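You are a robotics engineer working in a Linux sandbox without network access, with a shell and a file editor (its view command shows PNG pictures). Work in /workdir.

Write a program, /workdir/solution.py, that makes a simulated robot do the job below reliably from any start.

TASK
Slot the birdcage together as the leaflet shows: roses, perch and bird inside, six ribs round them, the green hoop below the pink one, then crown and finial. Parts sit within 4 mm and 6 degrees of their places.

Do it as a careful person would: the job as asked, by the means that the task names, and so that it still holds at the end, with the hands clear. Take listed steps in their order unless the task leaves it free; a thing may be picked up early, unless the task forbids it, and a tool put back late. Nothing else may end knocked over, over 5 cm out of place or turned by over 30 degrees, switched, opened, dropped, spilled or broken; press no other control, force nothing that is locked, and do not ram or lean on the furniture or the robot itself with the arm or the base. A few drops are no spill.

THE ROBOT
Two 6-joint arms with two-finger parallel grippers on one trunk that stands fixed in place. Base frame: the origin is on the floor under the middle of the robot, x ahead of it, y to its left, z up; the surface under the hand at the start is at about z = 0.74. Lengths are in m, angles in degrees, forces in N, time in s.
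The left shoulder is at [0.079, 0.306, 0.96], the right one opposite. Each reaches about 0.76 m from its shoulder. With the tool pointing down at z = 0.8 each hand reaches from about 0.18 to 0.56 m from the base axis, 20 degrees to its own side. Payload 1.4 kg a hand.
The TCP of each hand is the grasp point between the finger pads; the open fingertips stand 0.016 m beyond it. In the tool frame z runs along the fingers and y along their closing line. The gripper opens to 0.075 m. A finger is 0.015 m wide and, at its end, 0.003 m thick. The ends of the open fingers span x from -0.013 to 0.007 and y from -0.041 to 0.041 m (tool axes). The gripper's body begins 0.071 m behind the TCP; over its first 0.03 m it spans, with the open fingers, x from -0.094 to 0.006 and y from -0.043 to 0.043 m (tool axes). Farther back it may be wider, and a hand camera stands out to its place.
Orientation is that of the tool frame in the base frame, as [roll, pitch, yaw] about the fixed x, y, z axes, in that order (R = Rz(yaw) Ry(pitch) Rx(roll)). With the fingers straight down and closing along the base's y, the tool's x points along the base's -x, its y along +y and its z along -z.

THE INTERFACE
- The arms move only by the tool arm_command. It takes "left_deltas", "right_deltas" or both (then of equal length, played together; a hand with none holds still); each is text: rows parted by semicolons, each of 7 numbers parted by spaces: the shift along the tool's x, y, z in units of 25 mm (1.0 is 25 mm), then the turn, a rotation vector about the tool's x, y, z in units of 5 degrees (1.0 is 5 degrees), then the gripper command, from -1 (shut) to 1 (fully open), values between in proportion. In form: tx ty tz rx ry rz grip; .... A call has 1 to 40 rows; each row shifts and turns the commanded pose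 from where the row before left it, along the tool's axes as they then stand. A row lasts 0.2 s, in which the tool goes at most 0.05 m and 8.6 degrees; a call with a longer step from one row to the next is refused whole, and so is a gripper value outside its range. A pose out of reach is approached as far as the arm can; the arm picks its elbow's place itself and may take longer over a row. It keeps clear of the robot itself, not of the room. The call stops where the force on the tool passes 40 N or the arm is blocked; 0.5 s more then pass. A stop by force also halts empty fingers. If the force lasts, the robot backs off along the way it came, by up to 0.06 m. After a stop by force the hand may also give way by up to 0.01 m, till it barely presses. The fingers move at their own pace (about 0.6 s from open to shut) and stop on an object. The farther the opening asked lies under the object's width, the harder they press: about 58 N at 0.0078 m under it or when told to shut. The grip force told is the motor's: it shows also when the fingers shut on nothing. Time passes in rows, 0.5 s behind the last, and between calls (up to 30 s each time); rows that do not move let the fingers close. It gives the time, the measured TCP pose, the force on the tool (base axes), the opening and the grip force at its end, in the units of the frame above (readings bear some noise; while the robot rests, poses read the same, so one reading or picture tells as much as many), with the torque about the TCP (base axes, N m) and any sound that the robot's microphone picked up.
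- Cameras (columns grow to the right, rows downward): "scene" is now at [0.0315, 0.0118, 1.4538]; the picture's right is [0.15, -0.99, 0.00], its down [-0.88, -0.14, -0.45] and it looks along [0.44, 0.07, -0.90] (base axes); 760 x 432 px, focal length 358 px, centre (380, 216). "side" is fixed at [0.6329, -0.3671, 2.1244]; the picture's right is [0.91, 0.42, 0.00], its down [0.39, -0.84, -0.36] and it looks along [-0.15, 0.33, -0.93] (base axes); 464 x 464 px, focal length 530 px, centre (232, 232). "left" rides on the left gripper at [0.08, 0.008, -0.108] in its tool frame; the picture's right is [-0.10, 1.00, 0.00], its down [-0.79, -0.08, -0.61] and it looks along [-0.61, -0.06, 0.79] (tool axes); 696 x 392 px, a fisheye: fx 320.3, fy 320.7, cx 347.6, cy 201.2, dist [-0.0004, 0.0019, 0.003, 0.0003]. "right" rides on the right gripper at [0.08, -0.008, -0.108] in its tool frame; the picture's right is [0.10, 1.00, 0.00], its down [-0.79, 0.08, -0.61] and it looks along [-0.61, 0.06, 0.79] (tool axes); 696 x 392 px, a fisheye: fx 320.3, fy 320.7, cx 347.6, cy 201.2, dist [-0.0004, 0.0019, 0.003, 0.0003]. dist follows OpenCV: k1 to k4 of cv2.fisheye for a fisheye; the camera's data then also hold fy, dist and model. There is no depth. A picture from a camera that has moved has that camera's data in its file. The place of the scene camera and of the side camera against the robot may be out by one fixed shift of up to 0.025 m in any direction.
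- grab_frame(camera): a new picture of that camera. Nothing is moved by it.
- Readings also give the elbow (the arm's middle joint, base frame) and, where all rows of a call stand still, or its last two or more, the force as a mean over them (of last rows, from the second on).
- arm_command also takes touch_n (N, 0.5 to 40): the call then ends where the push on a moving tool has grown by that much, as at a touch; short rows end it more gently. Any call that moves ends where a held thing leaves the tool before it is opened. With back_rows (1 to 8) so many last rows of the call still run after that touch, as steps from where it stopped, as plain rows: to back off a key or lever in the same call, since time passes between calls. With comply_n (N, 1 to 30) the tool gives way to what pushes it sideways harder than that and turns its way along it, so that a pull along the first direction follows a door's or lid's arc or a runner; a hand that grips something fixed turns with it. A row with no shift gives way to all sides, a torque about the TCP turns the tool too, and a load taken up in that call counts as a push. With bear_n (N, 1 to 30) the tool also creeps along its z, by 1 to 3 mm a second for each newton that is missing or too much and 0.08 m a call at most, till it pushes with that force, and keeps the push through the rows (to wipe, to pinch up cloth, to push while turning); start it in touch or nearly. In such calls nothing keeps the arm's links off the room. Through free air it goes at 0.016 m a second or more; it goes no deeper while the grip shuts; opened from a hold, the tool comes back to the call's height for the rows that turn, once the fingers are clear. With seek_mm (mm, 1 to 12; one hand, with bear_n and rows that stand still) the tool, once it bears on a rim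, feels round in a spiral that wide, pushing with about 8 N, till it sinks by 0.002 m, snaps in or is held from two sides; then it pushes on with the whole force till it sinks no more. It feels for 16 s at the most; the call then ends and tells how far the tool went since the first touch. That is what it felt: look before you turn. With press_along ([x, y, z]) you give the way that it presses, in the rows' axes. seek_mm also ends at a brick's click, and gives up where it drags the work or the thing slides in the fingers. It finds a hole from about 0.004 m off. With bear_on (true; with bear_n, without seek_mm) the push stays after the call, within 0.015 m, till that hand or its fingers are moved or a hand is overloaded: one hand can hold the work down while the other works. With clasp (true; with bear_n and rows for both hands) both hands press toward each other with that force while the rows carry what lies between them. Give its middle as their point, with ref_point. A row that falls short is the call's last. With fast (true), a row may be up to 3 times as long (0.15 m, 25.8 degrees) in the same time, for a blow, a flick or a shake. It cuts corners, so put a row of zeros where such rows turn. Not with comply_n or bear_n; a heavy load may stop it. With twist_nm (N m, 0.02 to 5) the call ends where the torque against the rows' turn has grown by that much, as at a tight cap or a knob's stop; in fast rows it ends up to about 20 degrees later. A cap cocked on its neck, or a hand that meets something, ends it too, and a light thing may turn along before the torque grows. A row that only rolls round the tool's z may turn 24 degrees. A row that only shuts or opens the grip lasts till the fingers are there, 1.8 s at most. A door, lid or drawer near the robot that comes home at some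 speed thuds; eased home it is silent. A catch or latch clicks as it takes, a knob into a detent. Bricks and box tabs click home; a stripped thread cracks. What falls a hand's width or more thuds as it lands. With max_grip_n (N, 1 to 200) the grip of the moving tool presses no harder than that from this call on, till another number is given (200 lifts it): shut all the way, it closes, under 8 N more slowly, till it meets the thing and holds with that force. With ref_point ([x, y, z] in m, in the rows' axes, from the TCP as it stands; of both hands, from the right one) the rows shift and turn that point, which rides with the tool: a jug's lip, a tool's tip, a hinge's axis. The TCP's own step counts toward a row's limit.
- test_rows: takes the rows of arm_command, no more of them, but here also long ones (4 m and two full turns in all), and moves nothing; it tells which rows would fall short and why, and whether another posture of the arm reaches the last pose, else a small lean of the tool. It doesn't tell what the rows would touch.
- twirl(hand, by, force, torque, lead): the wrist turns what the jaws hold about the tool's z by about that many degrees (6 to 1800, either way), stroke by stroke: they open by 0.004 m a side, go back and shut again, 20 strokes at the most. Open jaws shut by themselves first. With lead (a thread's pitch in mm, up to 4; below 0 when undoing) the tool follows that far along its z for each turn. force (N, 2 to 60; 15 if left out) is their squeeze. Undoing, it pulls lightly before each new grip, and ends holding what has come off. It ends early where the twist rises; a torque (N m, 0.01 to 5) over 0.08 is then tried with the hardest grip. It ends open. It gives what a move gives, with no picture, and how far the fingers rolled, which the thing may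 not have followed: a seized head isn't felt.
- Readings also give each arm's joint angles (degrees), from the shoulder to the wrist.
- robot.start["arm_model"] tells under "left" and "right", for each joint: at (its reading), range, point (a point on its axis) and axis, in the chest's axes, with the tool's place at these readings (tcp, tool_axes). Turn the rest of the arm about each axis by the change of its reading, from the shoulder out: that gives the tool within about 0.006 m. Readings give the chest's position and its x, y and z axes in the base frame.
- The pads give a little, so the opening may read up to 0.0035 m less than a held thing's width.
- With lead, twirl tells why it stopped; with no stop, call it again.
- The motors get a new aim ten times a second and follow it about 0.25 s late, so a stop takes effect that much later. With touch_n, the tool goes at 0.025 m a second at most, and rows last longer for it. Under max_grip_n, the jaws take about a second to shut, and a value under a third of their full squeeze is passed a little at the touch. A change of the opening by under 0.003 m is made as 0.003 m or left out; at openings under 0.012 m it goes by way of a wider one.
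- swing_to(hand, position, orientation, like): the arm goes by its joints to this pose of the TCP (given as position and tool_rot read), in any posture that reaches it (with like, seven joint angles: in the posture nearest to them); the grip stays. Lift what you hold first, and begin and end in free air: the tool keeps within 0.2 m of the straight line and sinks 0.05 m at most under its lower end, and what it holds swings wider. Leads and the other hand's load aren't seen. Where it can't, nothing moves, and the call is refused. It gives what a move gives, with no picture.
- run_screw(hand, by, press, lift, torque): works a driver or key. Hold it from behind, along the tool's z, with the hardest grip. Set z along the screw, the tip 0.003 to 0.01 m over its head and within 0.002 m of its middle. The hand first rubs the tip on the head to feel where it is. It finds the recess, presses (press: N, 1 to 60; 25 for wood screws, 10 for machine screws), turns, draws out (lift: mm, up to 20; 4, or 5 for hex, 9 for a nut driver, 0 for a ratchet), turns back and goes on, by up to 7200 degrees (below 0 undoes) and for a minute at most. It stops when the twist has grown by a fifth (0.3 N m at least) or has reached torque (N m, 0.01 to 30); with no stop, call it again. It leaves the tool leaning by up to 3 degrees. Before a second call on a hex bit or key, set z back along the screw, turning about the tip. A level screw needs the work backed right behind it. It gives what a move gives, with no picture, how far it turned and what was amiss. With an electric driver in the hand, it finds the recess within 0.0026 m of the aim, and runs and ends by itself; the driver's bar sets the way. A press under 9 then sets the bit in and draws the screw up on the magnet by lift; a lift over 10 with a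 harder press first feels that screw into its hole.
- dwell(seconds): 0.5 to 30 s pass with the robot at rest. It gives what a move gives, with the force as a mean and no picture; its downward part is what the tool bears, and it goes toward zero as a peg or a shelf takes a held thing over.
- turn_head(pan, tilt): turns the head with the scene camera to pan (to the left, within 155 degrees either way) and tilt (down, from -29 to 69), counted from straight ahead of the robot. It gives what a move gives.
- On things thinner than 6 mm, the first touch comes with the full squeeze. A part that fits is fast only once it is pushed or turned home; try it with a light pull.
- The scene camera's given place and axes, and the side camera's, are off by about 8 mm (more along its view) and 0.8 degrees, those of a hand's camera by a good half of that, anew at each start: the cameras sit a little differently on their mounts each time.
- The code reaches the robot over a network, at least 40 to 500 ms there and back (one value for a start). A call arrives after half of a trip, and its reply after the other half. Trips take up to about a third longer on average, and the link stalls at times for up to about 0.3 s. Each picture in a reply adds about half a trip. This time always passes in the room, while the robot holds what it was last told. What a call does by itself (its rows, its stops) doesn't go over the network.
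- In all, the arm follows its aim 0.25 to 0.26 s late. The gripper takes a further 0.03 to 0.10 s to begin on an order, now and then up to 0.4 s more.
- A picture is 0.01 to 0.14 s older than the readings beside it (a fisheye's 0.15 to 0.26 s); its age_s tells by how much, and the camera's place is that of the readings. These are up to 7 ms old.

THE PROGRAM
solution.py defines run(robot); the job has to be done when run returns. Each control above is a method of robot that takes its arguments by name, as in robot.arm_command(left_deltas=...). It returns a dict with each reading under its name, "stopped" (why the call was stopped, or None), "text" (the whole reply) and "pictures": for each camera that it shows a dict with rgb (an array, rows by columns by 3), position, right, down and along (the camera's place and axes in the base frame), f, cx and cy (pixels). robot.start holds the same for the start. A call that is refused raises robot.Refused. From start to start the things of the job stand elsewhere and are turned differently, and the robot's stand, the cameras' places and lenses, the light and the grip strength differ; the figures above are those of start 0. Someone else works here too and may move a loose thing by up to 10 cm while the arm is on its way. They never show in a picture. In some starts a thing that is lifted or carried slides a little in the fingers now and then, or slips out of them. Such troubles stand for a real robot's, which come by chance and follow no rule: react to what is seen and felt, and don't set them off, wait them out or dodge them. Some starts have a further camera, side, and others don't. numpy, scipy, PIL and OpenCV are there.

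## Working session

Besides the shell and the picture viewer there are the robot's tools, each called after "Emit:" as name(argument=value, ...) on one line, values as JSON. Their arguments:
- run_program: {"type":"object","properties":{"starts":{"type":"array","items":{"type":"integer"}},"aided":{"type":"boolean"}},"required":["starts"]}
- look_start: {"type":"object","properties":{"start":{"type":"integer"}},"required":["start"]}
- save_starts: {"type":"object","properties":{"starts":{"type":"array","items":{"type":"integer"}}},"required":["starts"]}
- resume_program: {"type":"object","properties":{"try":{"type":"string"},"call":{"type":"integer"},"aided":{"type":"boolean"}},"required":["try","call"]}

Start 0 reads:
clock: 0.0
left_position: [0.3105, 0.3947, 0.9742]
left_tool_rot: [-179.8, 0.1, 179.8]
left_wrist_force: [-1.0, -1.3, 0.1]
left_ft_torque: [0.01, 0.01, 0.03]
left_grip_width: 0.0749
left_grip_force: 0.1
left_joint angles: [-17.9, 8.1, 0.0, 97.3, 74.7, 89.8, -18.1]
left_elbow: [0.1141, 0.3179, 1.221]
right_position: [0.2738, -0.0035, 0.9744]
right_tool_rot: [179.9, 0.2, 180.0]
right_wrist_force: [0.1, 0.0, -0.9]
right_ft_torque: [0.01, 0.0, 0.01]
right_grip_width: 0.0749
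right_grip_force: 0.1
right_joint angles: [49.0, 27.2, 0.0, 72.0, 80.6, 90.1, 49.0]
right_elbow: [0.1521, -0.194, 1.195]
chest position: [0.0001, -0.0001, 0.9599]
chest axes: [[1.0, 0.0, 0.0], [0.0, 1.0, 0.0], [0.0, 0.0, 1.0]]
head pan, tilt: [8.7, 63.5]
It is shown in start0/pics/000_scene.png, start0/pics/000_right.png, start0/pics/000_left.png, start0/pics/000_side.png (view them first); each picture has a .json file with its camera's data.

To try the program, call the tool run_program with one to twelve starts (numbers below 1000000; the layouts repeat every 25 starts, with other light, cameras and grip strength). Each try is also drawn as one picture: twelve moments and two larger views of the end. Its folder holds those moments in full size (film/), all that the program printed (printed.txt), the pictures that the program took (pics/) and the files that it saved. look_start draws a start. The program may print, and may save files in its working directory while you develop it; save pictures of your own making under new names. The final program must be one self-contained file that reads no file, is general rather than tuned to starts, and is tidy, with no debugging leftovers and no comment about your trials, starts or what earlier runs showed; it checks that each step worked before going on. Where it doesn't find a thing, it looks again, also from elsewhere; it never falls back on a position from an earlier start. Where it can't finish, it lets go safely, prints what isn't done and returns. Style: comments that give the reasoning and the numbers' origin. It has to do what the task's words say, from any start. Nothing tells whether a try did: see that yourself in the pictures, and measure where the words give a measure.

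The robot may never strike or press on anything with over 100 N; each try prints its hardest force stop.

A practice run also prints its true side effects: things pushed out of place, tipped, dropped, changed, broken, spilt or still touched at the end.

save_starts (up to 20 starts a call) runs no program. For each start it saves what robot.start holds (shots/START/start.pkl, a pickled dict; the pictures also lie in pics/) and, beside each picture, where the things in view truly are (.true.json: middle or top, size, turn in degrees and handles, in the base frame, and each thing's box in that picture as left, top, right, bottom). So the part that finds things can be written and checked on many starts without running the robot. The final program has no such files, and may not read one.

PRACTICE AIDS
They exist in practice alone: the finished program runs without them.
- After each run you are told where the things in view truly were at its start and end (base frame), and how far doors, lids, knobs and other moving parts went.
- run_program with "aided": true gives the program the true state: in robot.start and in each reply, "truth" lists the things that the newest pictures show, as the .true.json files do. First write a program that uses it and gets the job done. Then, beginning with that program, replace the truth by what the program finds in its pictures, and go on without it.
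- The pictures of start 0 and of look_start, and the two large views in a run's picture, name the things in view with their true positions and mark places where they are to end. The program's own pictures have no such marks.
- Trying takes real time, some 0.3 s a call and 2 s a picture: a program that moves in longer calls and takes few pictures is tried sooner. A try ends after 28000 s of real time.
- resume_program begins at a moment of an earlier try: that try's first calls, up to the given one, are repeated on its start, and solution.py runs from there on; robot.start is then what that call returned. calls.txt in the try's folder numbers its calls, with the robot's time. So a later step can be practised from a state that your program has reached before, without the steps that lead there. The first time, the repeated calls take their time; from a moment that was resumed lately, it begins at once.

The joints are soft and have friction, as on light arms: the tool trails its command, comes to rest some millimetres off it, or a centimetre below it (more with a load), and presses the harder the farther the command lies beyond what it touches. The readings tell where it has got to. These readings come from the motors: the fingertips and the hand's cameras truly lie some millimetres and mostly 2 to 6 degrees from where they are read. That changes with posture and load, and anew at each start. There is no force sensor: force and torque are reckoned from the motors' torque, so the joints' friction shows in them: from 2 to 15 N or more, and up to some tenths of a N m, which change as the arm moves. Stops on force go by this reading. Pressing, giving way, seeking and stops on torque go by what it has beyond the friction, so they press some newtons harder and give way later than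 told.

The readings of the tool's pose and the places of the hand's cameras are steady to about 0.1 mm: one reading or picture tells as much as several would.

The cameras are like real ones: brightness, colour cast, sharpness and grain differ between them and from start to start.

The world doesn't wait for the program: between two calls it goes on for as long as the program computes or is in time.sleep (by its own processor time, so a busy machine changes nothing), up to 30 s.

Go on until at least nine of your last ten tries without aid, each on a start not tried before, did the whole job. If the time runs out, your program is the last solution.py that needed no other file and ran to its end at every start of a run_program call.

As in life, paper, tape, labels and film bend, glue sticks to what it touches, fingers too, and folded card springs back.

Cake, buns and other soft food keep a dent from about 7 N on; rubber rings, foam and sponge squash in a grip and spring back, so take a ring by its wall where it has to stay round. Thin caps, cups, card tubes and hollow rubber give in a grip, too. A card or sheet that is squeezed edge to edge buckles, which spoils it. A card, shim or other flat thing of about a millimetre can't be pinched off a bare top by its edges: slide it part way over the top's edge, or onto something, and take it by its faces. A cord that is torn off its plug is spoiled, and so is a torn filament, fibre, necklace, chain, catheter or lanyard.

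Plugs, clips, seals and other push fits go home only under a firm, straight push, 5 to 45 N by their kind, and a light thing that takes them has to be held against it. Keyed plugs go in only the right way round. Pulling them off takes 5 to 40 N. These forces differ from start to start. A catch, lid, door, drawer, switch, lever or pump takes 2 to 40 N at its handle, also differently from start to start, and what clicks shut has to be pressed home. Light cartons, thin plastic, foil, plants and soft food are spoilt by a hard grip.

```bash
cd /workdir; ls -laR . | head -50; cat start0/pics/*.json; nproc; free -g; python3 -c "import cv2, scipy, numpy; print(cv2.__version__, scipy.__version__, numpy.__version__)"; pip list 2>/dev/null
```

```text
.:
total 16
drwxr-xr-x  4 agent agent 4096 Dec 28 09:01 .
drwxr-xr-x 22 root  root  4096 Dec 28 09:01 ..
drwxr-xr-x  2 agent agent 4096 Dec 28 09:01 pics
drwxr-xr-x  3 agent agent 4096 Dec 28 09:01 start0

./pics:
total 8
drwxr-xr-x 2 agent agent 4096 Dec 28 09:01 .
drwxr-xr-x 4 agent agent 4096 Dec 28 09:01 ..

./start0:
total 12
drwxr-xr-x 3 agent agent 4096 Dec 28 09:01 .
drwxr-xr-x 4 agent agent 4096 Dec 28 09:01 ..
drwxr-xr-x 2 agent agent 4096 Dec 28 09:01 pics

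./start0/pics:
total 1708
drwxr-xr-x 2 agent agent   4096 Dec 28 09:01 .
drwxr-xr-x 3 agent agent   4096 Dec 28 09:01 ..
-rw-r--r-- 1 agent agent    274 Jan  1  1970 000_left.json
-rw-r--r-- 1 agent agent 404217 Jan  1  1970 000_left.png
-rw-r--r-- 1 agent agent    273 Jan  1  1970 000_right.json
-rw-r--r-- 1 agent agent 410822 Jan  1  1970 000_right.png
-rw-r--r-- 1 agent agent    198 Jan  1  1970 000_scene.json
-rw-r--r-- 1 agent agent 548362 Jan  1  1970 000_scene.png
-rw-r--r-- 1 agent agent    196 Jan  1  1970 000_side.json
-rw-r--r-- 1 agent agent 356302 Jan  1  1970 000_side.png
{"position": [0.2293, 0.4032, 1.0811], "right": [0.0992, 0.995, -0.0058], "down": [0.7863, -0.0749, 0.6133], "along": [0.6098, -0.0654, -0.7899], "f": 320.3, "cx": 347.6, "cy": 201.2, "fy": 320.7, "dist": [-0.0004, 0.0019, 0.003, 0.0003], "model": "fisheye", "age_s": 0.189}{"position": [0.1942, -0.0113, 1.0821], "right": [-0.0993, 0.9951, -0.0009], "down": [0.785, 0.079, 0.6145], "along": [0.6115, 0.0603, -0.7889], "f": 320.3, "cx": 347.6, "cy": 201.2, "fy": 320.7, "dist": [-0.0004, 0.0019, 0.003, 0.0003], "model": "fisheye", "age_s": 0.183}{"position": [0.0315, 0.0118, 1.4538], "right": [0.1509, -0.9885, 0.0], "down": [-0.8849, -0.1351, -0.4457], "along": [0.4406, 0.0673, -0.8952], "f": 357.8, "cx": 380.0, "cy": 216.0, "age_s": 0.041}{"position": [0.6329, -0.3671, 2.1244], "right": [0.9072, 0.4207, 0.0], "down": [0.3917, -0.8446, -0.365], "along": [-0.1535, 0.3311, -0.931], "f": 529.8, "cx": 232.0, "cy": 232.0, "age_s": 0.069}2
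               total        used        free      shared  buff/cache   available
Mem:               3           0           3           0           0           3
Swap:              0           0           0
4.12.0 1.16.1 2.3.5
```

View /workdir/start0/pics/000_scene.png

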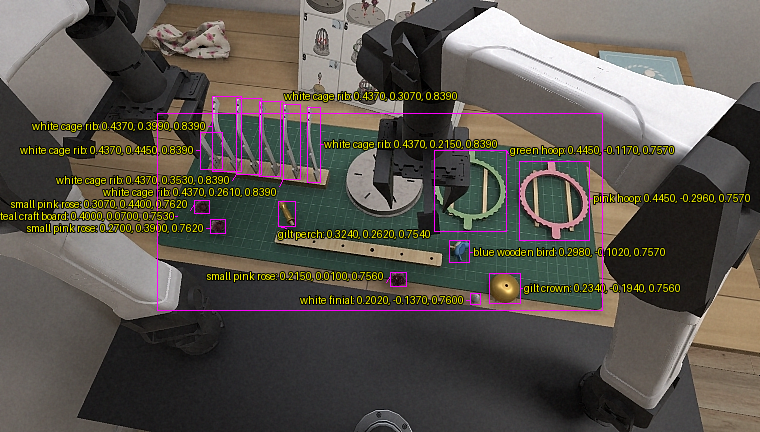

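View /workdir/start0/pics/000_right.png

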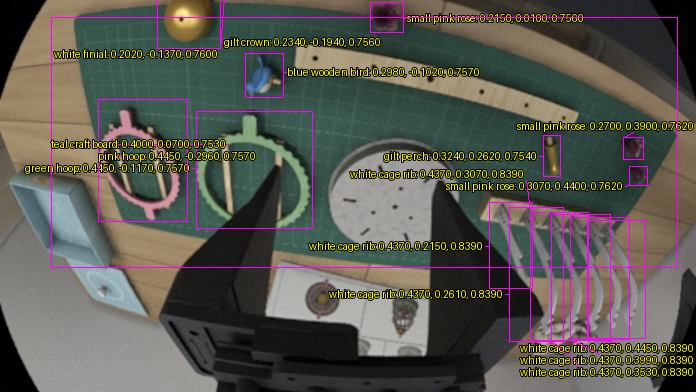

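View /workdir/start0/pics/000_left.png

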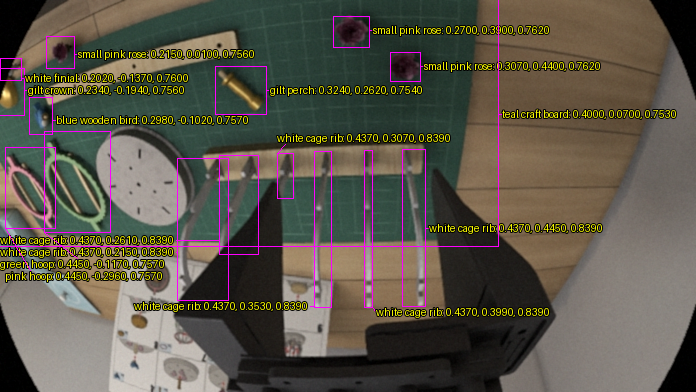

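View /workdir/start0/pics/000_side.png

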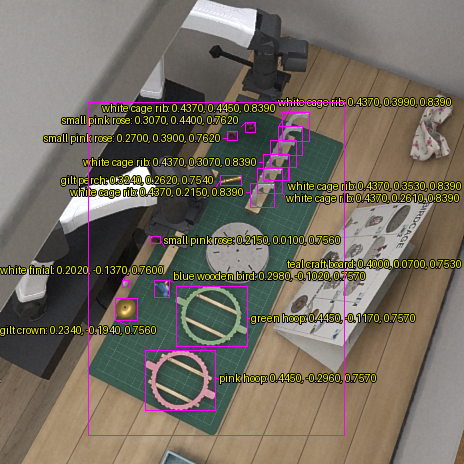

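Emit:
save_starts(starts=[0,1,2,3,4,5,6,7,8,9,10,11,12])

```text
shots/0: start.pkl, pics/000_scene.true.json, pics/000_right.true.json, pics/000_left.true.json, pics/000_side.true.json
shots/1: start.pkl, pics/000_scene.true.json, pics/000_right.true.json, pics/000_left.true.json, pics/000_side.true.json
shots/2: start.pkl, pics/000_scene.true.json, pics/000_right.true.json, pics/000_left.true.json, pics/000_side.true.json
shots/3: start.pkl, pics/000_scene.true.json, pics/000_right.true.json, pics/000_left.true.json, pics/000_side.true.json
shots/4: start.pkl, pics/000_scene.true.json, pics/000_right.true.json, pics/000_left.true.json, pics/000_side.true.json
shots/5: start.pkl, pics/000_scene.true.json, pics/000_right.true.json, pics/000_left.true.json, pics/000_side.true.json
shots/6: start.pkl, pics/000_scene.true.json, pics/000_right.true.json, pics/000_left.true.json, pics/000_side.true.json
shots/7: start.pkl, pics/000_scene.true.json, pics/000_right.true.json, pics/000_left.true.json, pics/000_side.true.json
shots/8: start.pkl, pics/000_scene.true.json, pics/000_right.true.json, pics/000_left.true.json, pics/000_side.true.json
shots/9: start.pkl, pics/000_scene.true.json, pics/000_right.true.json, pics/000_left.true.json, pics/000_side.true.json
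shots/10: start.pkl, pics/000_scene.true.json, pics/000_right.true.json, pics/000_left.true.json, pics/000_side.true.json
shots/11: start.pkl, pics/000_scene.true.json, pics/000_right.true.json, pics/000_left.true.json, pics/000_side.true.json
shots/12: start.pkl, pics/000_scene.true.json, pics/000_right.true.json, pics/000_left.true.json, pics/000_side.true.json
```

Emit:
look_start(start=1)

```text
clock: 0.0
left_position: [0.2653, 0.4576, 0.9736]
left_tool_rot: [179.6, -0.1, 180.0]
left_wrist_force: [-0.3, -0.1, 0.1]
left_ft_torque: [0.02, 0.0, 0.03]
left_grip_width: 0.0751
left_grip_force: 0.1
left_joint angles: [-32.1, 4.9, 0.0, 100.9, 74.1, 90.4, -32.1]
left_elbow: [0.0959, 0.3227, 1.2229]
right_position: [0.2954, -0.1559, 1.0024]
right_tool_rot: [179.8, 0.0, -179.9]
right_wrist_force: [0.0, 0.3, 0.2]
right_ft_torque: [0.01, 0.02, -0.02]
right_grip_width: 0.0751
right_grip_force: 0.1
right_joint angles: [27.2, 9.3, 0.0, 89.4, 81.2, 89.8, 27.1]
right_elbow: [0.116, -0.2709, 1.2202]
chest position: [0.0002, -0.0, 0.96]
chest axes: [[1.0, 0.0, 0.0], [0.0, 1.0, 0.0], [0.0, 0.0, 1.0]]
head pan, tilt: [-16.1, 60.5]
pictures: runs/002_start1/pics/000_scene.png, runs/002_start1/pics/000_right.png, runs/002_start1/pics/000_left.png, runs/002_start1/pics/000_side.png
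```

```bash
cd /workdir; ls -R shots/0 runs; for f in shots/0/pics/*.true.json; do echo $f; cat $f; echo; done | head -c 9000; python3 -c "
import pickle
d=pickle.load(open('shots/0/start.pkl','rb'))
for k,v in d.items():
    if k=='pictures':
        for c,p in v.items(): print(c,{a:(b.shape if hasattr(b,'shape') else b) for a,b in p.items()})
    else: print(k,repr(v))
"
```

```text
runs:
002_start1

runs/002_start1:
pics

runs/002_start1/pics:
000_left.json
000_left.png
000_right.json
000_right.png
000_scene.json
000_scene.png
000_side.json
000_side.png

shots/0:
pics
start.pkl

shots/0/pics:
000_left.json
000_left.png
000_left.true.json
000_right.json
000_right.png
000_right.true.json
000_scene.json
000_scene.png
000_scene.true.json
000_side.json
000_side.png
000_side.true.json
shots/0/pics/000_left.true.json
{"time_s": 0.0, "things": [{"name": "small pink rose", "centre": [0.307, 0.44, 0.762], "size": [0.028, 0.028, 0.033], "yaw": -162.0, "tilt": 0, "foot_top_z": [0.746, 0.779], "box": [390, 52, 420, 81]}, {"name": "small pink rose", "centre": [0.27, 0.39, 0.762], "size": [0.028, 0.028, 0.033], "yaw": -127.0, "tilt": 0, "foot_top_z": [0.746, 0.779], "box": [333, 16, 369, 47]}, {"name": "small pink rose", "centre": [0.215, 0.01, 0.756], "size": [0.028, 0.028, 0.033], "yaw": 21.0, "tilt": 0, "foot_top_z": [0.74, 0.773], "box": [46, 36, 74, 68]}, {"name": "gilt perch", "centre": [0.324, 0.262, 0.754], "size": [0.018, 0.018, 0.061], "yaw": 129.0, "tilt": 91, "foot_top_z": [0.743, 0.766], "box": [215, 66, 266, 114]}, {"name": "blue wooden bird", "centre": [0.298, -0.102, 0.757], "size": [0.052, 0.022, 0.042], "yaw": -2.0, "tilt": 105, "foot_top_z": [0.74, 0.774], "box": [29, 97, 52, 134]}, {"name": "white cage rib", "centre": [0.437, 0.445, 0.839], "size": [0.061, 0.004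, 0.183], "yaw": 180.0, "tilt": 0, "foot_top_z": [0.748, 0.931], "box": [402, 149, 425, 306]}, {"name": "white cage rib", "centre": [0.437, 0.399, 0.839], "size": [0.061, 0.004, 0.183], "yaw": 180.0, "tilt": 0, "foot_top_z": [0.748, 0.931], "box": [364, 150, 372, 307]}, {"name": "white cage rib", "centre": [0.437, 0.353, 0.839], "size": [0.061, 0.004, 0.183], "yaw": 180.0, "tilt": 0, "foot_top_z": [0.748, 0.931], "box": [314, 151, 331, 307]}, {"name": "white cage rib", "centre": [0.437, 0.307, 0.839], "size": [0.061, 0.004, 0.183], "yaw": 180.0, "tilt": 0, "foot_top_z": [0.748, 0.931], "box": [277, 153, 293, 198]}, {"name": "white cage rib", "centre": [0.437, 0.261, 0.839], "size": [0.061, 0.004, 0.183], "yaw": 180.0, "tilt": 0, "foot_top_z": [0.748, 0.931], "box": [219, 155, 258, 254]}, {"name": "white cage rib", "centre": [0.437, 0.215, 0.839], "size": [0.061, 0.004, 0.183], "yaw": 180.0, "tilt": 0, "foot_top_z": [0.748, 0.931], "box": [177, 158, 228, 300]}, {"name": "green hoop", "centre": [0.445, -0.117, 0.757], "size": [0.156, 0.203, 0.006], "yaw": -90.0, "tilt": 0, "foot_top_z": [0.754, 0.76], "box": [44, 131, 110, 232]}, {"name": "pink hoop", "centre": [0.445, -0.296, 0.757], "size": [0.144, 0.191, 0.006], "yaw": -90.0, "tilt": 0, "foot_top_z": [0.754, 0.76], "box": [5, 147, 55, 228]}, {"name": "gilt crown", "centre": [0.234, -0.194, 0.756], "size": [0.055, 0.055, 0.021], "yaw": -17.0, "tilt": 0, "foot_top_z": [0.746, 0.767], "box": [-9, 68, 24, 115]}, {"name": "white finial", "centre": [0.202, -0.137, 0.76], "size": [0.016, 0.016, 0.04], "yaw": 63.0, "tilt": 0, "foot_top_z": [0.74, 0.78], "box": [0, 58, 21, 80]}, {"name": "teal craft board", "centre": [0.4, 0.07, 0.753], "size": [0.9, 0.36, 0.026], "yaw": -90.0, "tilt": 0, "foot_top_z": [0.74, 0.766], "box": [-19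, -15, 498, 246]}]}
shots/0/pics/000_right.true.json
{"time_s": 0.0, "things": [{"name": "small pink rose", "centre": [0.307, 0.44, 0.762], "size": [0.028, 0.028, 0.033], "yaw": -162.0, "tilt": 0, "foot_top_z": [0.746, 0.779], "box": [629, 166, 647, 185]}, {"name": "small pink rose", "centre": [0.27, 0.39, 0.762], "size": [0.028, 0.028, 0.033], "yaw": -127.0, "tilt": 0, "foot_top_z": [0.746, 0.779], "box": [623, 137, 643, 159]}, {"name": "small pink rose", "centre": [0.215, 0.01, 0.756], "size": [0.028, 0.028, 0.033], "yaw": 21.0, "tilt": 0, "foot_top_z": [0.74, 0.773], "box": [370, 2, 403, 32]}, {"name": "gilt perch", "centre": [0.324, 0.262, 0.754], "size": [0.018, 0.018, 0.061], "yaw": 129.0, "tilt": 91, "foot_top_z": [0.743, 0.766], "box": [543, 135, 560, 176]}, {"name": "blue wooden bird", "centre": [0.298, -0.102, 0.757], "size": [0.052, 0.022, 0.042], "yaw": -2.0, "tilt": 105, "foot_top_z": [0.74, 0.774], "box": [245, 53, 283, 97]}, {"name": "white cage rib", "centre": [0.437, 0.445, 0.839], "size": [0.061, 0.004, 0.183], "yaw": 180.0, "tilt": 0, "foot_top_z": [0.748, 0.931], "box": [587, 220, 645, 338]}, {"name": "white cage rib", "centre": [0.437, 0.399, 0.839], "size": [0.061, 0.004, 0.183], "yaw": 180.0, "tilt": 0, "foot_top_z": [0.748, 0.931], "box": [570, 217, 629, 339]}, {"name": "white cage rib", "centre": [0.437, 0.353, 0.839], "size": [0.061, 0.004, 0.183], "yaw": 180.0, "tilt": 0, "foot_top_z": [0.748, 0.931], "box": [551, 214, 610, 340]}, {"name": "white cage rib", "centre": [0.437, 0.307, 0.839], "size": [0.061, 0.004, 0.183], "yaw": 180.0, "tilt": 0, "foot_top_z": [0.748, 0.931], "box": [530, 212, 588, 340]}, {"name": "white cage rib", "centre": [0.437, 0.261, 0.839], "size": [0.061, 0.004, 0.183], "yaw": 180.0, "tilt": 0, "foot_top_z": [0.748, 0.931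], "box": [509, 207, 563, 341]}, {"name": "white cage rib", "centre": [0.437, 0.215, 0.839], "size": [0.061, 0.004, 0.183], "yaw": 180.0, "tilt": 0, "foot_top_z": [0.748, 0.931], "box": [489, 202, 532, 288]}, {"name": "green hoop", "centre": [0.445, -0.117, 0.757], "size": [0.156, 0.203, 0.006], "yaw": -90.0, "tilt": 0, "foot_top_z": [0.754, 0.76], "box": [196, 111, 312, 228]}, {"name": "pink hoop", "centre": [0.445, -0.296, 0.757], "size": [0.144, 0.191, 0.006], "yaw": -90.0, "tilt": 0, "foot_top_z": [0.754, 0.76], "box": [98, 99, 187, 221]}, {"name": "gilt crown", "centre": [0.234, -0.194, 0.756], "size": [0.055, 0.055, 0.021], "yaw": -17.0, "tilt": 0, "foot_top_z": [0.746, 0.767], "box": [157, -15, 220, 48]}, {"name": "white finial", "centre": [0.202, -0.137, 0.76], "size": [0.016, 0.016, 0.04], "yaw": 63.0, "tilt": 0, "foot_top_z": [0.74, 0.78], "box": [224, -23, 248, -3]}, {"name": "teal craft board", "centre": [0.4, 0.07, 0.753], "size": [0.9, 0.36, 0.026], "yaw": -90.0, "tilt": 0, "foot_top_z": [0.74, 0.766], "box": [51, 17, 677, 267]}]}
shots/0/pics/000_scene.true.json
{"time_s": 0.0, "things": [{"name": "small pink rose", "centre": [0.307, 0.44, 0.762], "size": [0.028, 0.028, 0.033], "yaw": -162.0, "tilt": 0, "foot_top_z": [0.746, 0.779], "box": [194, 200, 209, 213]}, {"name": "small pink rose", "centre": [0.27, 0.39, 0.762], "size": [0.028, 0.028, 0.033], "yaw": -127.0, "tilt": 0, "foot_top_z": [0.746, 0.779], "box": [210, 219, 225, 233]}, {"name": "small pink rose", "centre": [0.215, 0.01, 0.756], "size": [0.028, 0.028, 0.033], "yaw": 21.0, "tilt": 0, "foot_top_z": [0.74, 0.773], "box": [390, 272, 406, 286]}, {"name": "gilt perch", "centre": [0.324, 0.262, 0.754], "size": [0.018, 0.018, 0.061], "yaw": 129.0, "tilt": 91, "foot_top_z": [0.743, 0.766], "box": [278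, 201, 295, 226]}, {"name": "blue wooden bird", "centre": [0.298, -0.102, 0.757], "size": [0.052, 0.022, 0.042], "yaw": -2.0, "tilt": 105, "foot_top_z": [0.74, 0.774], "box": [449, 240, 469, 262]}, {"name": "white cage rib", "centre": [0.437, 0.445, 0.839], "size": [0.061, 0.004, 0.183], "yaw": 180.0, "tilt": 0, "foot_top_z": [0.748, 0.931], "box": [200, 132, 222, 169]}, {"name": "white cage rib", "centre": [0.437, 0.399, 0.839], "size": [0.061, 0.004, 0.183], "yaw": 180.0, "tilt": 0, "foot_top_z": [0.748, 0.931], "box": [212, 96, 241, 171]}, {"name": "white cage rib", "centre": [0.437, 0.353, 0.839], "size": [0.061, 0.004, 0.183], "yaw": 180.0, "tilt": 0, "foot_top_z": [0.748, 0.931], "box": [236, 98, 261, 174]}, {"name": "white cage rib", "centre": [0.437, 0.307, 0.839], "size": [0.061, 0.004, 0.183], "yaw": 180.0, "tilt": 0, "foot_top_z": [0.748, 0.931], "box": [259, 101, 280, 176]}, {"name": "white cage rib", "centre": [0.437, 0.261, 0.839], "size": [0.061, 0.004, 0.183], "yaw": 180.0, "tilt": 0, "foot_top_z": [0.748, 0.931], "box": [283, 104, 300, 179]}, {"name": "white cage rib", "centre": [0.437, 0.215, 0.839], "size": [0.061, 0.004, 0.183], "yaw": 180.0, "tilt": 0, "foot_top_z": [0.748, 0.931], "box": [307, 107, 320, 182]}, {"name": "green hoop", "centre": [0.445, -0.117, 0.757], "size": [0.156, 0.203, 0.006], "yaw": -90.0, "tilt": 0, "foot_top_z": [0.754, 0.76], "box": [434, 150, 506, 231]}, {"name": "pink hoop", "centre": [0.445, -0.296, 0.757], "size": [0.144, 0.191, 0.006], "yaw": -90.0, "tilt": 0, "foot_top_z": [0.754, 0.76], "box": [519, 161, 589, 240]}, {"name": "gilt crown", "centre": [0.234, -0.194, 0.756], "size": [0.055, 0.055, 0.021], "yaw": -17.0, "tilt": 0, "foot_top_z": [0.746, 0.767], "box": [489, 273, 520, 303]}, {"name": "white finial", "centre":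 [0.202, -0.137, 0.76], "size": [0.016, 0.016, 0.04], "yaw": 63.0, "tilt": 0, "foot_top_z": [0.74, 0.78], "box": [470, 293, 480, 304]}, {"name": "teal craft board", "centre": [0.4, 0.07, 0.753], "size": [0.9, 0.36, 0.026], "yaw": -90.0, "tilt": 0, "foot_top_z": [0.74, 0.766], "box": [157, 113, 602, 310]}]}
shots/0/pics/000_side.true.json
{"time_s": 0.0, "things": [{"name": "small pink rose", "centre": [0.307, 0.44, 0.762], "size": [0.028, 0.028, 0.033], "yaw": -162.0, "tilt": 0, "foot_top_z": [0.746, 0.779], "box": [245, 122, 255, 132]}, {"name": "small pink rose", "centre": [0.27, 0.39, 0.762], "size": [0.028, 0.028, 0.033], "yaw": -127.0, "tilt": 0, "foot_top_z": [0.746, 0.779], "box": [227, 131, 237, 140]}, {"name": "small pink rose", "centre": [0.215, 0.01, 0.756], "size":stopped None
text 'clock: 0.0\nleft_position: [0.3105, 0.3947, 0.9742]\nleft_tool_rot: [-179.8, 0.1, 179.8]\nleft_wrist_force: [-1.0, -1.3, 0.1]\nleft_ft_torque: [0.01, 0.01, 0.03]\nleft_grip_width: 0.0749\nleft_grip_force: 0.1\nleft_joint angles: [-17.9, 8.1, 0.0, 97.3, 74.7, 89.8, -18.1]\nleft_elbow: [0.1141, 0.3179, 1.221]\nright_position: [0.2738, -0.0035, 0.9744]\nright_tool_rot: [179.9, 0.2, 180.0]\nright_wrist_force: [0.1, 0.0, -0.9]\nright_ft_torque: [0.01, 0.0, 0.01]\nright_grip_width: 0.0749\nright_grip_force: 0.1\nright_joint angles: [49.0, 27.2, 0.0, 72.0, 80.6, 90.1, 49.0]\nright_elbow: [0.1521, -0.194, 1.195]\nchest position: [0.0001, -0.0001, 0.9599]\nchest axes: [[1.0, 0.0, 0.0], [0.0, 1.0, 0.0], [0.0, 0.0, 1.0]]\nhead pan, tilt: [8.7, 63.5]'
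clock 0.0
left_position [0.3105, 0.3947, 0.9742]
left_tool_rot [-179.8, 0.1, 179.8]
left_wrist_force [-1.0, -1.3, 0.1]
left_ft_torque [0.01, 0.01, 0.03]
left_grip_width 0.0749
left_grip_force 0.1
left_joint angles [-17.9, 8.1, 0.0, 97.3, 74.7, 89.8, -18.1]
left_elbow [0.1141, 0.3179, 1.221]
right_position [0.2738, -0.0035, 0.9744]
right_tool_rot [179.9, 0.2, 180.0]
right_wrist_force [0.1, 0.0, -0.9]
right_ft_torque [0.01, 0.0, 0.01]
right_grip_width 0.0749
right_grip_force 0.1
right_joint angles [49.0, 27.2, 0.0, 72.0, 80.6, 90.1, 49.0]
right_elbow [0.1521, -0.194, 1.195]
chest position [0.0001, -0.0001, 0.9599]
chest axes [[1.0, 0.0, 0.0], [0.0, 1.0, 0.0], [0.0, 0.0, 1.0]]
head pan, tilt [8.7, 63.5]
scene {'position': (3,), 'right': (3,), 'down': (3,), 'along': (3,), 'f': 357.8, 'cx': 380.0, 'cy': 216.0, 'age_s': 0.041, 'rgb': (432, 760, 3)}
right {'position': (3,), 'right': (3,), 'down': (3,), 'along': (3,), 'f': 320.3, 'cx': 347.6, 'cy': 201.2, 'fy': 320.7, 'dist': (4,), 'model': 'fisheye', 'age_s': 0.183, 'rgb': (392, 696, 3)}
left {'position': (3,), 'right': (3,), 'down': (3,), 'along': (3,), 'f': 320.3, 'cx': 347.6, 'cy': 201.2, 'fy': 320.7, 'dist': (4,), 'model': 'fisheye', 'age_s': 0.189, 'rgb': (392, 696, 3)}
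side {'position': (3,), 'right': (3,), 'down': (3,), 'along': (3,), 'f': 529.8, 'cx': 232.0, 'cy': 232.0, 'age_s': 0.069, 'rgb': (464, 464, 3)}
arm_model {'left': {'at': [-17.91, 8.07, 0.0, 97.25, 74.66, 89.77, -18.08], 'range': [[-148.0, 173.0], [-88.0, 118.0], [0.0, 0.0], [2.0, 175.0], [-88.0, 88.0], [2.0, 178.0], [-118.0, 118.0]], 'point': [[0.06, 0.3, -0.0409], [0.079, 0.3061, 0.0], [0.079, 0.3061, 0.0], [0.1143, 0.3175, 0.2614], [0.3542, 0.3951, 0.2545], [0.3918, 0.4073, 0.1806], [0.3543, 0.395, 0.1452]], 'axis': [[0.0, 0.0, -1.0], [-0.3076, 0.9515, 0.0], [0.0, 0.0, 0.0], [-0.3076, 0.9515, 0.0], [-0.3076, 0.9515, 0.0], [0.9515, 0.3076, 0.0004], [-0.0016, 0.0037, 1.0]], 'slides': [False, False, False, False, False, False, False], 'tcp': [0.3105, 0.3946, 0.0142], 'tool_axes': [[-1.0, 0.0029, -0.0016], [0.0029, 1.0, -0.0037], [0.0016, -0.0037, -1.0]]}, 'right': {'at': [49.03, 27.21, 0.0, 71.98, 80.59, 90.11, 48.98], 'range': [[-148.0, 173.0], [-88.0, 118.0], [0.0, 0.0], [2.0, 175.0], [-88.0, 88.0], [2.0, 178.0], [-118.0, 118.0]], 'point': [[0.06, -0.3, -0.0409], [0.0731, -0.2849, 0.0], [0.0731, -0.2849, 0.0], [0.1522, -0.1937, 0.2348], [0.3171, -0.0039, 0.2549], [0.3432, 0.0261, 0.181], [0.3174, -0.0036, 0.1456]], 'axis': [[0.0, 0.0, 1.0], [-0.7551, 0.6556, 0.0], [0.0, 0.0, 0.0], [-0.7551, 0.6556, 0.0], [-0.7551, 0.6556, 0.0], [-0.6556, -0.7551, -0.0037], [0.0039, 0.0016, -1.0]], 'slides': [False, False, False, False, False, False, False], 'tcp': [0.2739, -0.0034, 0.0144], 'tool_axes': [[-1.0, -0.0008, -0.0039], [-0.0008, 1.0, 0.0016], [0.0039, 0.0016, -1.0]]}}
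```

View /workdir/runs/002_start1/pics/000_scene.png

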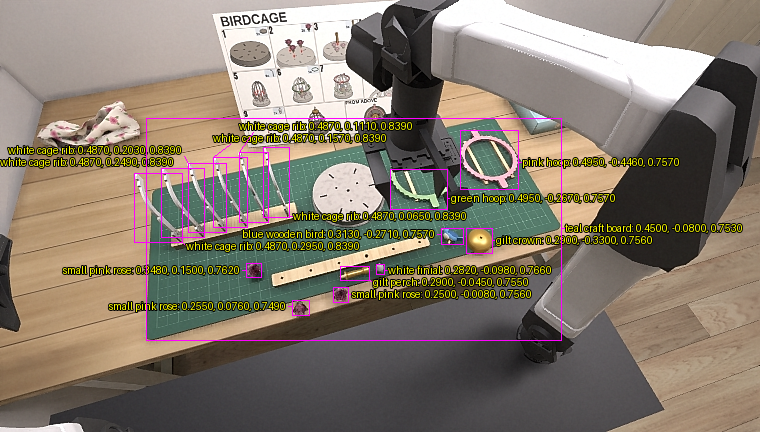

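Emit:
save_starts(starts=[13,14,15,16,17,18,19,20,21,22,23,24])

```text
shots/13: start.pkl, pics/000_scene.true.json, pics/000_right.true.json, pics/000_left.true.json, pics/000_side.true.json
shots/14: start.pkl, pics/000_scene.true.json, pics/000_right.true.json, pics/000_left.true.json, pics/000_side.true.json
shots/15: start.pkl, pics/000_scene.true.json, pics/000_right.true.json, pics/000_left.true.json, pics/000_side.true.json
shots/16: start.pkl, pics/000_scene.true.json, pics/000_right.true.json, pics/000_left.true.json, pics/000_side.true.json
shots/17: start.pkl, pics/000_scene.true.json, pics/000_right.true.json, pics/000_left.true.json, pics/000_side.true.json
shots/18: start.pkl, pics/000_scene.true.json, pics/000_right.true.json, pics/000_left.true.json, pics/000_side.true.json
shots/19: start.pkl, pics/000_scene.true.json, pics/000_right.true.json, pics/000_left.true.json, pics/000_side.true.json
shots/20: start.pkl, pics/000_scene.true.json, pics/000_right.true.json, pics/000_left.true.json, pics/000_side.true.json
shots/21: start.pkl, pics/000_scene.true.json, pics/000_right.true.json, pics/000_left.true.json, pics/000_side.true.json
shots/22: start.pkl, pics/000_scene.true.json, pics/000_right.true.json, pics/000_left.true.json, pics/000_side.true.json
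shots/23: start.pkl, pics/000_scene.true.json, pics/000_right.true.json, pics/000_left.true.json, pics/000_side.true.json
shots/24: start.pkl, pics/000_scene.true.json, pics/000_right.true.json, pics/000_left.true.json, pics/000_side.true.json
```

```bash
cd /workdir; mkdir -p tools; cat > tools/truth.py <<'E'
import json,glob,pickle,sys
def things(s):
    out={}
    for f in sorted(glob.glob(f'/workdir/shots/{s}/pics/*.true.json')):
        for t in json.load(open(f))['things']:
            out[(t['name'],tuple(t['centre']))]=t
    return list(out.values())
if __name__=='__main__':
  for s in map(int,sys.argv[1:]):
    d=pickle.load(open(f'/workdir/shots/{s}/start.pkl','rb'))
    print('START',s,list(d['pictures']),d['left_position'],d['right_position'],d['head pan, tilt'], d['chest position'])
    ribs=[t for t in things(s) if 'rib' in t['name']]
    print('   ribs',[(t['centre'][:2]) for t in ribs], set(t['yaw'] for t in ribs))
    for t in things(s):
        if 'rib' in t['name']: continue
        print('  ',t['name'],t['centre'],t['yaw'],t['tilt'],t['foot_top_z'],{k:v for k,v in t.items() if k not in('name','centre','yaw','tilt','foot_top_z','box','size')} or '')
E
python3 tools/truth.py 0 1 2 3 4 5 6 7 8 9 10 11 12
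```

```text
START 0 ['scene', 'right', 'left', 'side'] [0.3105, 0.3947, 0.9742] [0.2738, -0.0035, 0.9744] [8.7, 63.5] [0.0001, -0.0001, 0.9599]
   ribs [[0.437, 0.445], [0.437, 0.399], [0.437, 0.353], [0.437, 0.307], [0.437, 0.261], [0.437, 0.215]] {180.0}
   small pink rose [0.307, 0.44, 0.762] -162.0 0 [0.746, 0.779] 
   small pink rose [0.27, 0.39, 0.762] -127.0 0 [0.746, 0.779] 
   small pink rose [0.215, 0.01, 0.756] 21.0 0 [0.74, 0.773] 
   gilt perch [0.324, 0.262, 0.754] 129.0 91 [0.743, 0.766] 
   blue wooden bird [0.298, -0.102, 0.757] -2.0 105 [0.74, 0.774] 
   green hoop [0.445, -0.117, 0.757] -90.0 0 [0.754, 0.76] 
   pink hoop [0.445, -0.296, 0.757] -90.0 0 [0.754, 0.76] 
   gilt crown [0.234, -0.194, 0.756] -17.0 0 [0.746, 0.767] 
   white finial [0.202, -0.137, 0.76] 63.0 0 [0.74, 0.78] 
   teal craft board [0.4, 0.07, 0.753] -90.0 0 [0.74, 0.766] 
START 1 ['scene', 'right', 'left', 'side'] [0.2653, 0.4576, 0.9736] [0.2954, -0.1559, 1.0024] [-16.1, 60.5] [0.0002, -0.0, 0.96]
   ribs [[0.487, 0.295], [0.487, 0.249], [0.487, 0.203], [0.487, 0.157], [0.487, 0.111], [0.487, 0.065]] {180.0}
   small pink rose [0.348, 0.15, 0.762] 143.0 0 [0.746, 0.779] 
   small pink rose [0.25, -0.008, 0.756] -30.0 0 [0.74, 0.773] 
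   small pink rose [0.255, 0.076, 0.749] -118.0 61 [0.724, 0.775] 
   gilt perch [0.29, -0.045, 0.755] 0.0 91 [0.742, 0.767] 
   blue wooden bird [0.313, -0.271, 0.757] 52.0 105 [0.74, 0.774] 
   green hoop [0.495, -0.267, 0.757] -90.0 0 [0.754, 0.76] 
   pink hoop [0.495, -0.446, 0.757] -90.0 0 [0.754, 0.76] 
   gilt crown [0.29, -0.33, 0.756] -160.0 0 [0.746, 0.767] 
   white finial [0.282, -0.098, 0.766] -122.0 0 [0.746, 0.786] 
   teal craft board [0.45, -0.08, 0.753] -90.0 0 [0.74, 0.766] 
START 2 ['scene', 'right', 'left', 'side'] [0.2952, 0.1561, 0.9741] [0.2661, -0.066, 0.9745] [-14.4, 64.3] [-0.0002, 0.0001, 0.96]
   ribs [[0.436, 0.295], [0.436, 0.249], [0.436, 0.203], [0.436, 0.157], [0.436, 0.111], [0.436, 0.065]] {-180.0}
   small pink rose [0.309, 0.199, 0.762] 151.0 0 [0.746, 0.779] 
   small pink rose [0.226, 0.013, 0.762] 175.0 0 [0.746, 0.779] 
   small pink rose [0.224, 0.137, 0.762] 0.0 0 [0.746, 0.779] 
   gilt perch [0.304, 0.106, 0.755] 10.0 91 [0.743, 0.767] 
   blue wooden bird [0.233, -0.208, 0.757] 96.0 105 [0.74, 0.774] 
   green hoop [0.445, -0.267, 0.757] -90.0 0 [0.754, 0.76] 
   pink hoop [0.445, -0.446, 0.757] -90.0 0 [0.754, 0.76] 
   gilt crown [0.211, -0.326, 0.755] -160.0 10 [0.739, 0.771] 
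   white finial [0.231, -0.063, 0.766] 87.0 0 [0.746, 0.786] 
   teal craft board [0.4, -0.08, 0.753] -90.0 0 [0.74, 0.766] 
START 3 ['scene', 'right', 'left', 'side'] [0.2624, 0.4601, 0.9741] [0.347, -0.1905, 0.9744] [1.1, 58.1] [0.0, 0.0, 0.9599]
   ribs [[0.537, 0.295], [0.537, 0.249], [0.537, 0.203], [0.537, 0.157], [0.537, 0.111], [0.537, 0.065]] {180.0}
   small pink rose [0.311, 0.127, 0.756] 103.0 0 [0.74, 0.773] 
   small pink rose [0.316, -0.12, 0.756] 129.0 0 [0.74, 0.773] 
   small pink rose [0.337, 0.224, 0.762] -9.0 0 [0.746, 0.779] 
   gilt perch [0.33, 0.016, 0.755] 29.0 91 [0.745, 0.765] 
   blue wooden bird [0.416, 0.136, 0.757] -144.0 116 [0.735, 0.78] 
   green hoop [0.545, -0.267, 0.757] -90.0 0 [0.754, 0.76] 
   pink hoop [0.545, -0.446, 0.757] -90.0 0 [0.754, 0.76] 
   gilt crown [0.328, -0.328, 0.756] -51.0 0 [0.746, 0.767] 
   white finial [0.31, -0.232, 0.76] -180.0 0 [0.74, 0.78] 
   teal craft board [0.5, -0.08, 0.753] -90.0 0 [0.74, 0.766] 
START 4 ['scene', 'right', 'left', 'side'] [0.3258, 0.2239, 0.9743] [0.3158, -0.1077, 0.9745] [-8.4, 60.9] [-0.0, -0.0002, 0.96]
   ribs [[0.537, 0.345], [0.537, 0.299], [0.537, 0.253], [0.537, 0.207], [0.537, 0.161], [0.537, 0.115]] {180.0}
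   small pink rose [0.311, 0.209, 0.756] -24.0 0 [0.74, 0.773] 
   small pink rose [0.427, 0.138, 0.762] 95.0 0 [0.746, 0.779] 
   small pink rose [0.306, -0.158, 0.756] 118.0 0 [0.74, 0.773] 
   gilt perch [0.355, 0.206, 0.755] -32.0 91 [0.745, 0.764] 
   blue wooden bird [0.37, -0.09, 0.771] -70.0 0 [0.75, 0.792] 
   green hoop [0.545, -0.217, 0.757] -90.0 0 [0.754, 0.76] 
   pink hoop [0.545, -0.396, 0.757] -90.0 0 [0.754, 0.76] 
   gilt crown [0.325, 0.032, 0.756] 51.0 0 [0.746, 0.767] 
   white finial [0.391, -0.338, 0.766] 177.0 0 [0.746, 0.786] 
   teal craft board [0.5, -0.03, 0.753] -90.0 0 [0.74, 0.766] 
START 5 ['scene', 'right', 'left', 'side'] [0.3364, 0.2086, 0.9743] [0.2663, -0.0617, 0.9741] [2.3, 55.6] [0.0001, -0.0, 0.9599]
   ribs [[0.436, 0.345], [0.436, 0.299], [0.436, 0.253], [0.436, 0.207], [0.436, 0.161], [0.436, 0.115]] {-180.0}
   small pink rose [0.21, -0.071, 0.756] -51.0 0 [0.74, 0.773] 
   small pink rose [0.283, 0.196, 0.762] 73.0 0 [0.746, 0.779] 
   small pink rose [0.213, 0.14, 0.756] 47.0 0 [0.74, 0.773] 
   gilt perch [0.264, 0.272, 0.755] 120.0 91 [0.743, 0.767] 
   blue wooden bird [0.329, -0.205, 0.757] 56.0 116 [0.735, 0.78] 
   green hoop [0.445, -0.217, 0.757] -90.0 0 [0.754, 0.76] 
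   pink hoop [0.445, -0.396, 0.757] -90.0 0 [0.754, 0.76] 
   gilt crown [0.224, -0.195, 0.756] -149.0 0 [0.746, 0.767] 
   white finial [0.259, -0.285, 0.766] 145.0 0 [0.746, 0.786] 
   teal craft board [0.4, -0.03, 0.753] -90.0 0 [0.74, 0.766] 
START 6 ['scene', 'right', 'left', 'side'] [0.2788, 0.4368, 0.9708] [0.2942, -0.163, 1.0295] [3.0, 62.0] [-0.0001, 0.0001, 0.9601]
   ribs [[0.437, 0.345], [0.437, 0.299], [0.437, 0.253], [0.437, 0.207], [0.437, 0.161], [0.437, 0.115]] {180.0}
   small pink rose [0.203, 0.039, 0.756] 146.0 0 [0.74, 0.773] 
   small pink rose [0.231, -0.023, 0.762] 1.0 0 [0.746, 0.779] 
   small pink rose [0.355, 0.105, 0.762] 163.0 0 [0.746, 0.779] 
   gilt perch [0.278, -0.349, 0.755] 101.0 91 [0.745, 0.764] 
   blue wooden bird [0.211, -0.13, 0.752] 153.0 84 [0.73, 0.774] 
   green hoop [0.445, -0.217, 0.757] -90.0 0 [0.754, 0.76] 
   pink hoop [0.445, -0.396, 0.757] -90.0 0 [0.754, 0.76] 
   gilt crown [0.215, -0.273, 0.756] -57.0 11 [0.738, 0.774] 
   white finial [0.243, -0.179, 0.766] -22.0 0 [0.746, 0.786] 
   birdcage floor [0.435, -0.03, 0.758] -90.0 0 [0.746, 0.771] 
START 7 ['scene', 'right', 'left', 'side'] [0.266, 0.4513, 0.9943] [0.3114, -0.1208, 0.9747] [-18.5, 68.8] [-0.0002, 0.0001, 0.96]
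   ribs [[0.437, 0.245], [0.437, 0.199], [0.437, 0.153], [0.437, 0.107], [0.437, 0.061], [0.437, 0.015]] {180.0}
   small pink rose [0.271, 0.216, 0.762] 178.0 0 [0.746, 0.779] 
   small pink rose [0.205, -0.059, 0.749] -29.0 61 [0.726, 0.772] 
   small pink rose [0.321, 0.025, 0.762] 82.0 0 [0.746, 0.779] 
   gilt perch [0.228, 0.05, 0.755] 178.0 91 [0.745, 0.765] 
   blue wooden bird [0.326, -0.382, 0.757] 156.0 105 [0.74, 0.774] 
   green hoop [0.445, -0.317, 0.757] -90.0 0 [0.754, 0.76] 
   pink hoop [0.445, -0.496, 0.757] -90.0 0 [0.754, 0.76] 
   gilt crown [0.229, -0.267, 0.756] 40.0 0 [0.746, 0.767] 
   white finial [0.23, -0.127, 0.766] -168.0 0 [0.746, 0.786] 
   teal craft board [0.4, -0.13, 0.753] -90.0 0 [0.74, 0.766] 
START 8 ['scene', 'right', 'left', 'side'] [0.2582, 0.4668, 0.9735] [0.3038, -0.1389, 1.0089] [0.1, 64.0] [-0.0001, 0.0001, 0.96]
   ribs [[0.487, 0.295], [0.487, 0.249], [0.487, 0.203], [0.487, 0.157], [0.487, 0.111], [0.487, 0.065]] {180.0}
   small pink rose [0.402, 0.125, 0.762] 24.0 0 [0.746, 0.779] 
   small pink rose [0.256, 0.18, 0.756] -161.0 0 [0.74, 0.773] 
   small pink rose [0.339, 0.185, 0.762] 25.0 0 [0.746, 0.779] 
   gilt perch [0.274, 0.094, 0.755] 2.0 91 [0.743, 0.767] 
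   blue wooden bird [0.273, -0.071, 0.758] 177.0 135 [0.733, 0.783] 
   green hoop [0.495, -0.267, 0.757] -90.0 0 [0.754, 0.76] 
   pink hoop [0.495, -0.446, 0.757] -90.0 0 [0.754, 0.76] 
   gilt crown [0.276, -0.292, 0.756] -34.0 0 [0.746, 0.767] 
   white finial [0.272, 0.056, 0.766] -177.0 0 [0.746, 0.786] 
   teal craft board [0.45, -0.08, 0.753] -90.0 0 [0.74, 0.766] 
START 9 ['scene', 'right', 'left', 'side'] [0.2922, 0.4146, 0.9738] [0.3558, -0.2476, 0.9744] [-1.0, 64.4] [0.0001, 0.0001, 0.96]
   ribs [[0.437, 0.295], [0.437, 0.249], [0.437, 0.203], [0.437, 0.157], [0.437, 0.111], [0.437, 0.065]] {180.0}
   small pink rose [0.226, -0.058, 0.762] 90.0 0 [0.746, 0.779] 
   small pink rose [0.207, 0.13, 0.756] 26.0 0 [0.74, 0.773] 
   small pink rose [0.214, -0.215, 0.756] -173.0 0 [0.74, 0.773] 
   gilt perch [0.216, -0.263, 0.752] 98.0 81 [0.736, 0.768] 
   blue wooden bird [0.321, 0.088, 0.757] 34.0 116 [0.735, 0.78] 
   green hoop [0.445, -0.267, 0.757] -90.0 0 [0.754, 0.76] 
   pink hoop [0.445, -0.446, 0.757] -90.0 0 [0.754, 0.76] 
   gilt crown [0.278, -0.369, 0.756] 53.0 0 [0.746, 0.767] 
   white finial [0.207, -0.3, 0.76] 20.0 0 [0.74, 0.78] 
   birdcage floor [0.435, -0.08, 0.758] -90.0 0 [0.746, 0.771] 
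START 10 ['scene', 'right', 'left', 'side'] [0.2467, 0.4771, 0.9744] [0.3173, -0.1045, 0.9745] [-6.5, 53.6] [0.0, -0.0, 0.9603]
   ribs [[0.487, 0.295], [0.487, 0.249], [0.487, 0.203], [0.487, 0.157], [0.487, 0.111], [0.487, 0.065]] {180.0}
   small pink rose [0.262, 0.138, 0.756] 105.0 0 [0.74, 0.773] 
   small pink rose [0.278, 0.062, 0.762] 115.0 0 [0.746, 0.779] 
   small pink rose [0.359, 0.166, 0.762] 33.0 0 [0.746, 0.779] 
   gilt perch [0.286, 0.228, 0.755] -162.0 91 [0.743, 0.766] 
   blue wooden bird [0.364, 0.099, 0.757] -97.0 105 [0.74, 0.774] 
   green hoop [0.495, -0.267, 0.757] -90.0 0 [0.754, 0.76] 
   pink hoop [0.495, -0.446, 0.757] -90.0 0 [0.754, 0.76] 
   gilt crown [0.339, -0.286, 0.756] 59.0 0 [0.746, 0.767] 
   white finial [0.25, -0.129, 0.748] 56.0 90 [0.737, 0.759] 
   teal craft board [0.45, -0.08, 0.753] -90.0 0 [0.74, 0.766] 
START 11 ['scene', 'right', 'left', 'side'] [0.3453, 0.2553, 0.9744] [0.2704, -0.042, 0.9743] [7.4, 65.3] [-0.0001, -0.0002, 0.96]
   ribs [[0.436, 0.395], [0.436, 0.349], [0.436, 0.303], [0.436, 0.257], [0.436, 0.211], [0.436, 0.165]] {-180.0}
   small pink rose [0.248, 0.233, 0.755] 65.0 61 [0.73, 0.781] 
   small pink rose [0.205, 0.073, 0.749] 68.0 61 [0.724, 0.775] 
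   small pink rose [0.298, 0.287, 0.762] -122.0 0 [0.746, 0.779] 
   gilt perch [0.273, 0.33, 0.755] -97.0 91 [0.745, 0.765] 
   blue wooden bird [0.201, -0.045, 0.75] -68.0 76 [0.728, 0.773] 
   green hoop [0.445, -0.167, 0.757] -90.0 0 [0.754, 0.76] 
   pink hoop [0.445, -0.346, 0.757] -90.0 0 [0.754, 0.76] 
   gilt crown [0.244, -0.178, 0.756] 28.0 0 [0.746, 0.767] 
   white finial [0.265, -0.25, 0.766] 48.0 0 [0.746, 0.786] 
   teal craft board [0.4, 0.02, 0.753] -90.0 0 [0.74, 0.766] 
START 12 ['scene', 'right', 'left', 'side'] [0.3138, 0.1181, 0.9744] [0.3021, -0.142, 0.9983] [-11.0, 64.1] [0.0001, -0.0, 0.9599]
   ribs [[0.437, 0.245], [0.437, 0.199], [0.437, 0.153], [0.437, 0.107], [0.437, 0.061], [0.437, 0.015]] {180.0}
   small pink rose [0.349, 0.069, 0.762] -106.0 0 [0.746, 0.779] 
   small pink rose [0.274, 0.139, 0.762] 143.0 0 [0.746, 0.779] 
   small pink rose [0.227, 0.105, 0.755] -115.0 60 [0.73, 0.781] 
   gilt perch [0.292, 0.082, 0.755] -107.0 91 [0.745, 0.764] 
   blue wooden bird [0.29, -0.432, 0.757] 43.0 105 [0.74, 0.774] 
   green hoop [0.445, -0.317, 0.757] -90.0 0 [0.754, 0.76] 
   pink hoop [0.445, -0.496, 0.757] -90.0 0 [0.754, 0.76] 
   gilt crown [0.292, -0.309, 0.756] -132.0 0 [0.746, 0.767] 
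   white finial [0.214, -0.215, 0.76] -157.0 0 [0.74, 0.78] 
   teal craft board [0.4, -0.13, 0.753] -90.0 0 [0.74, 0.766] 
```

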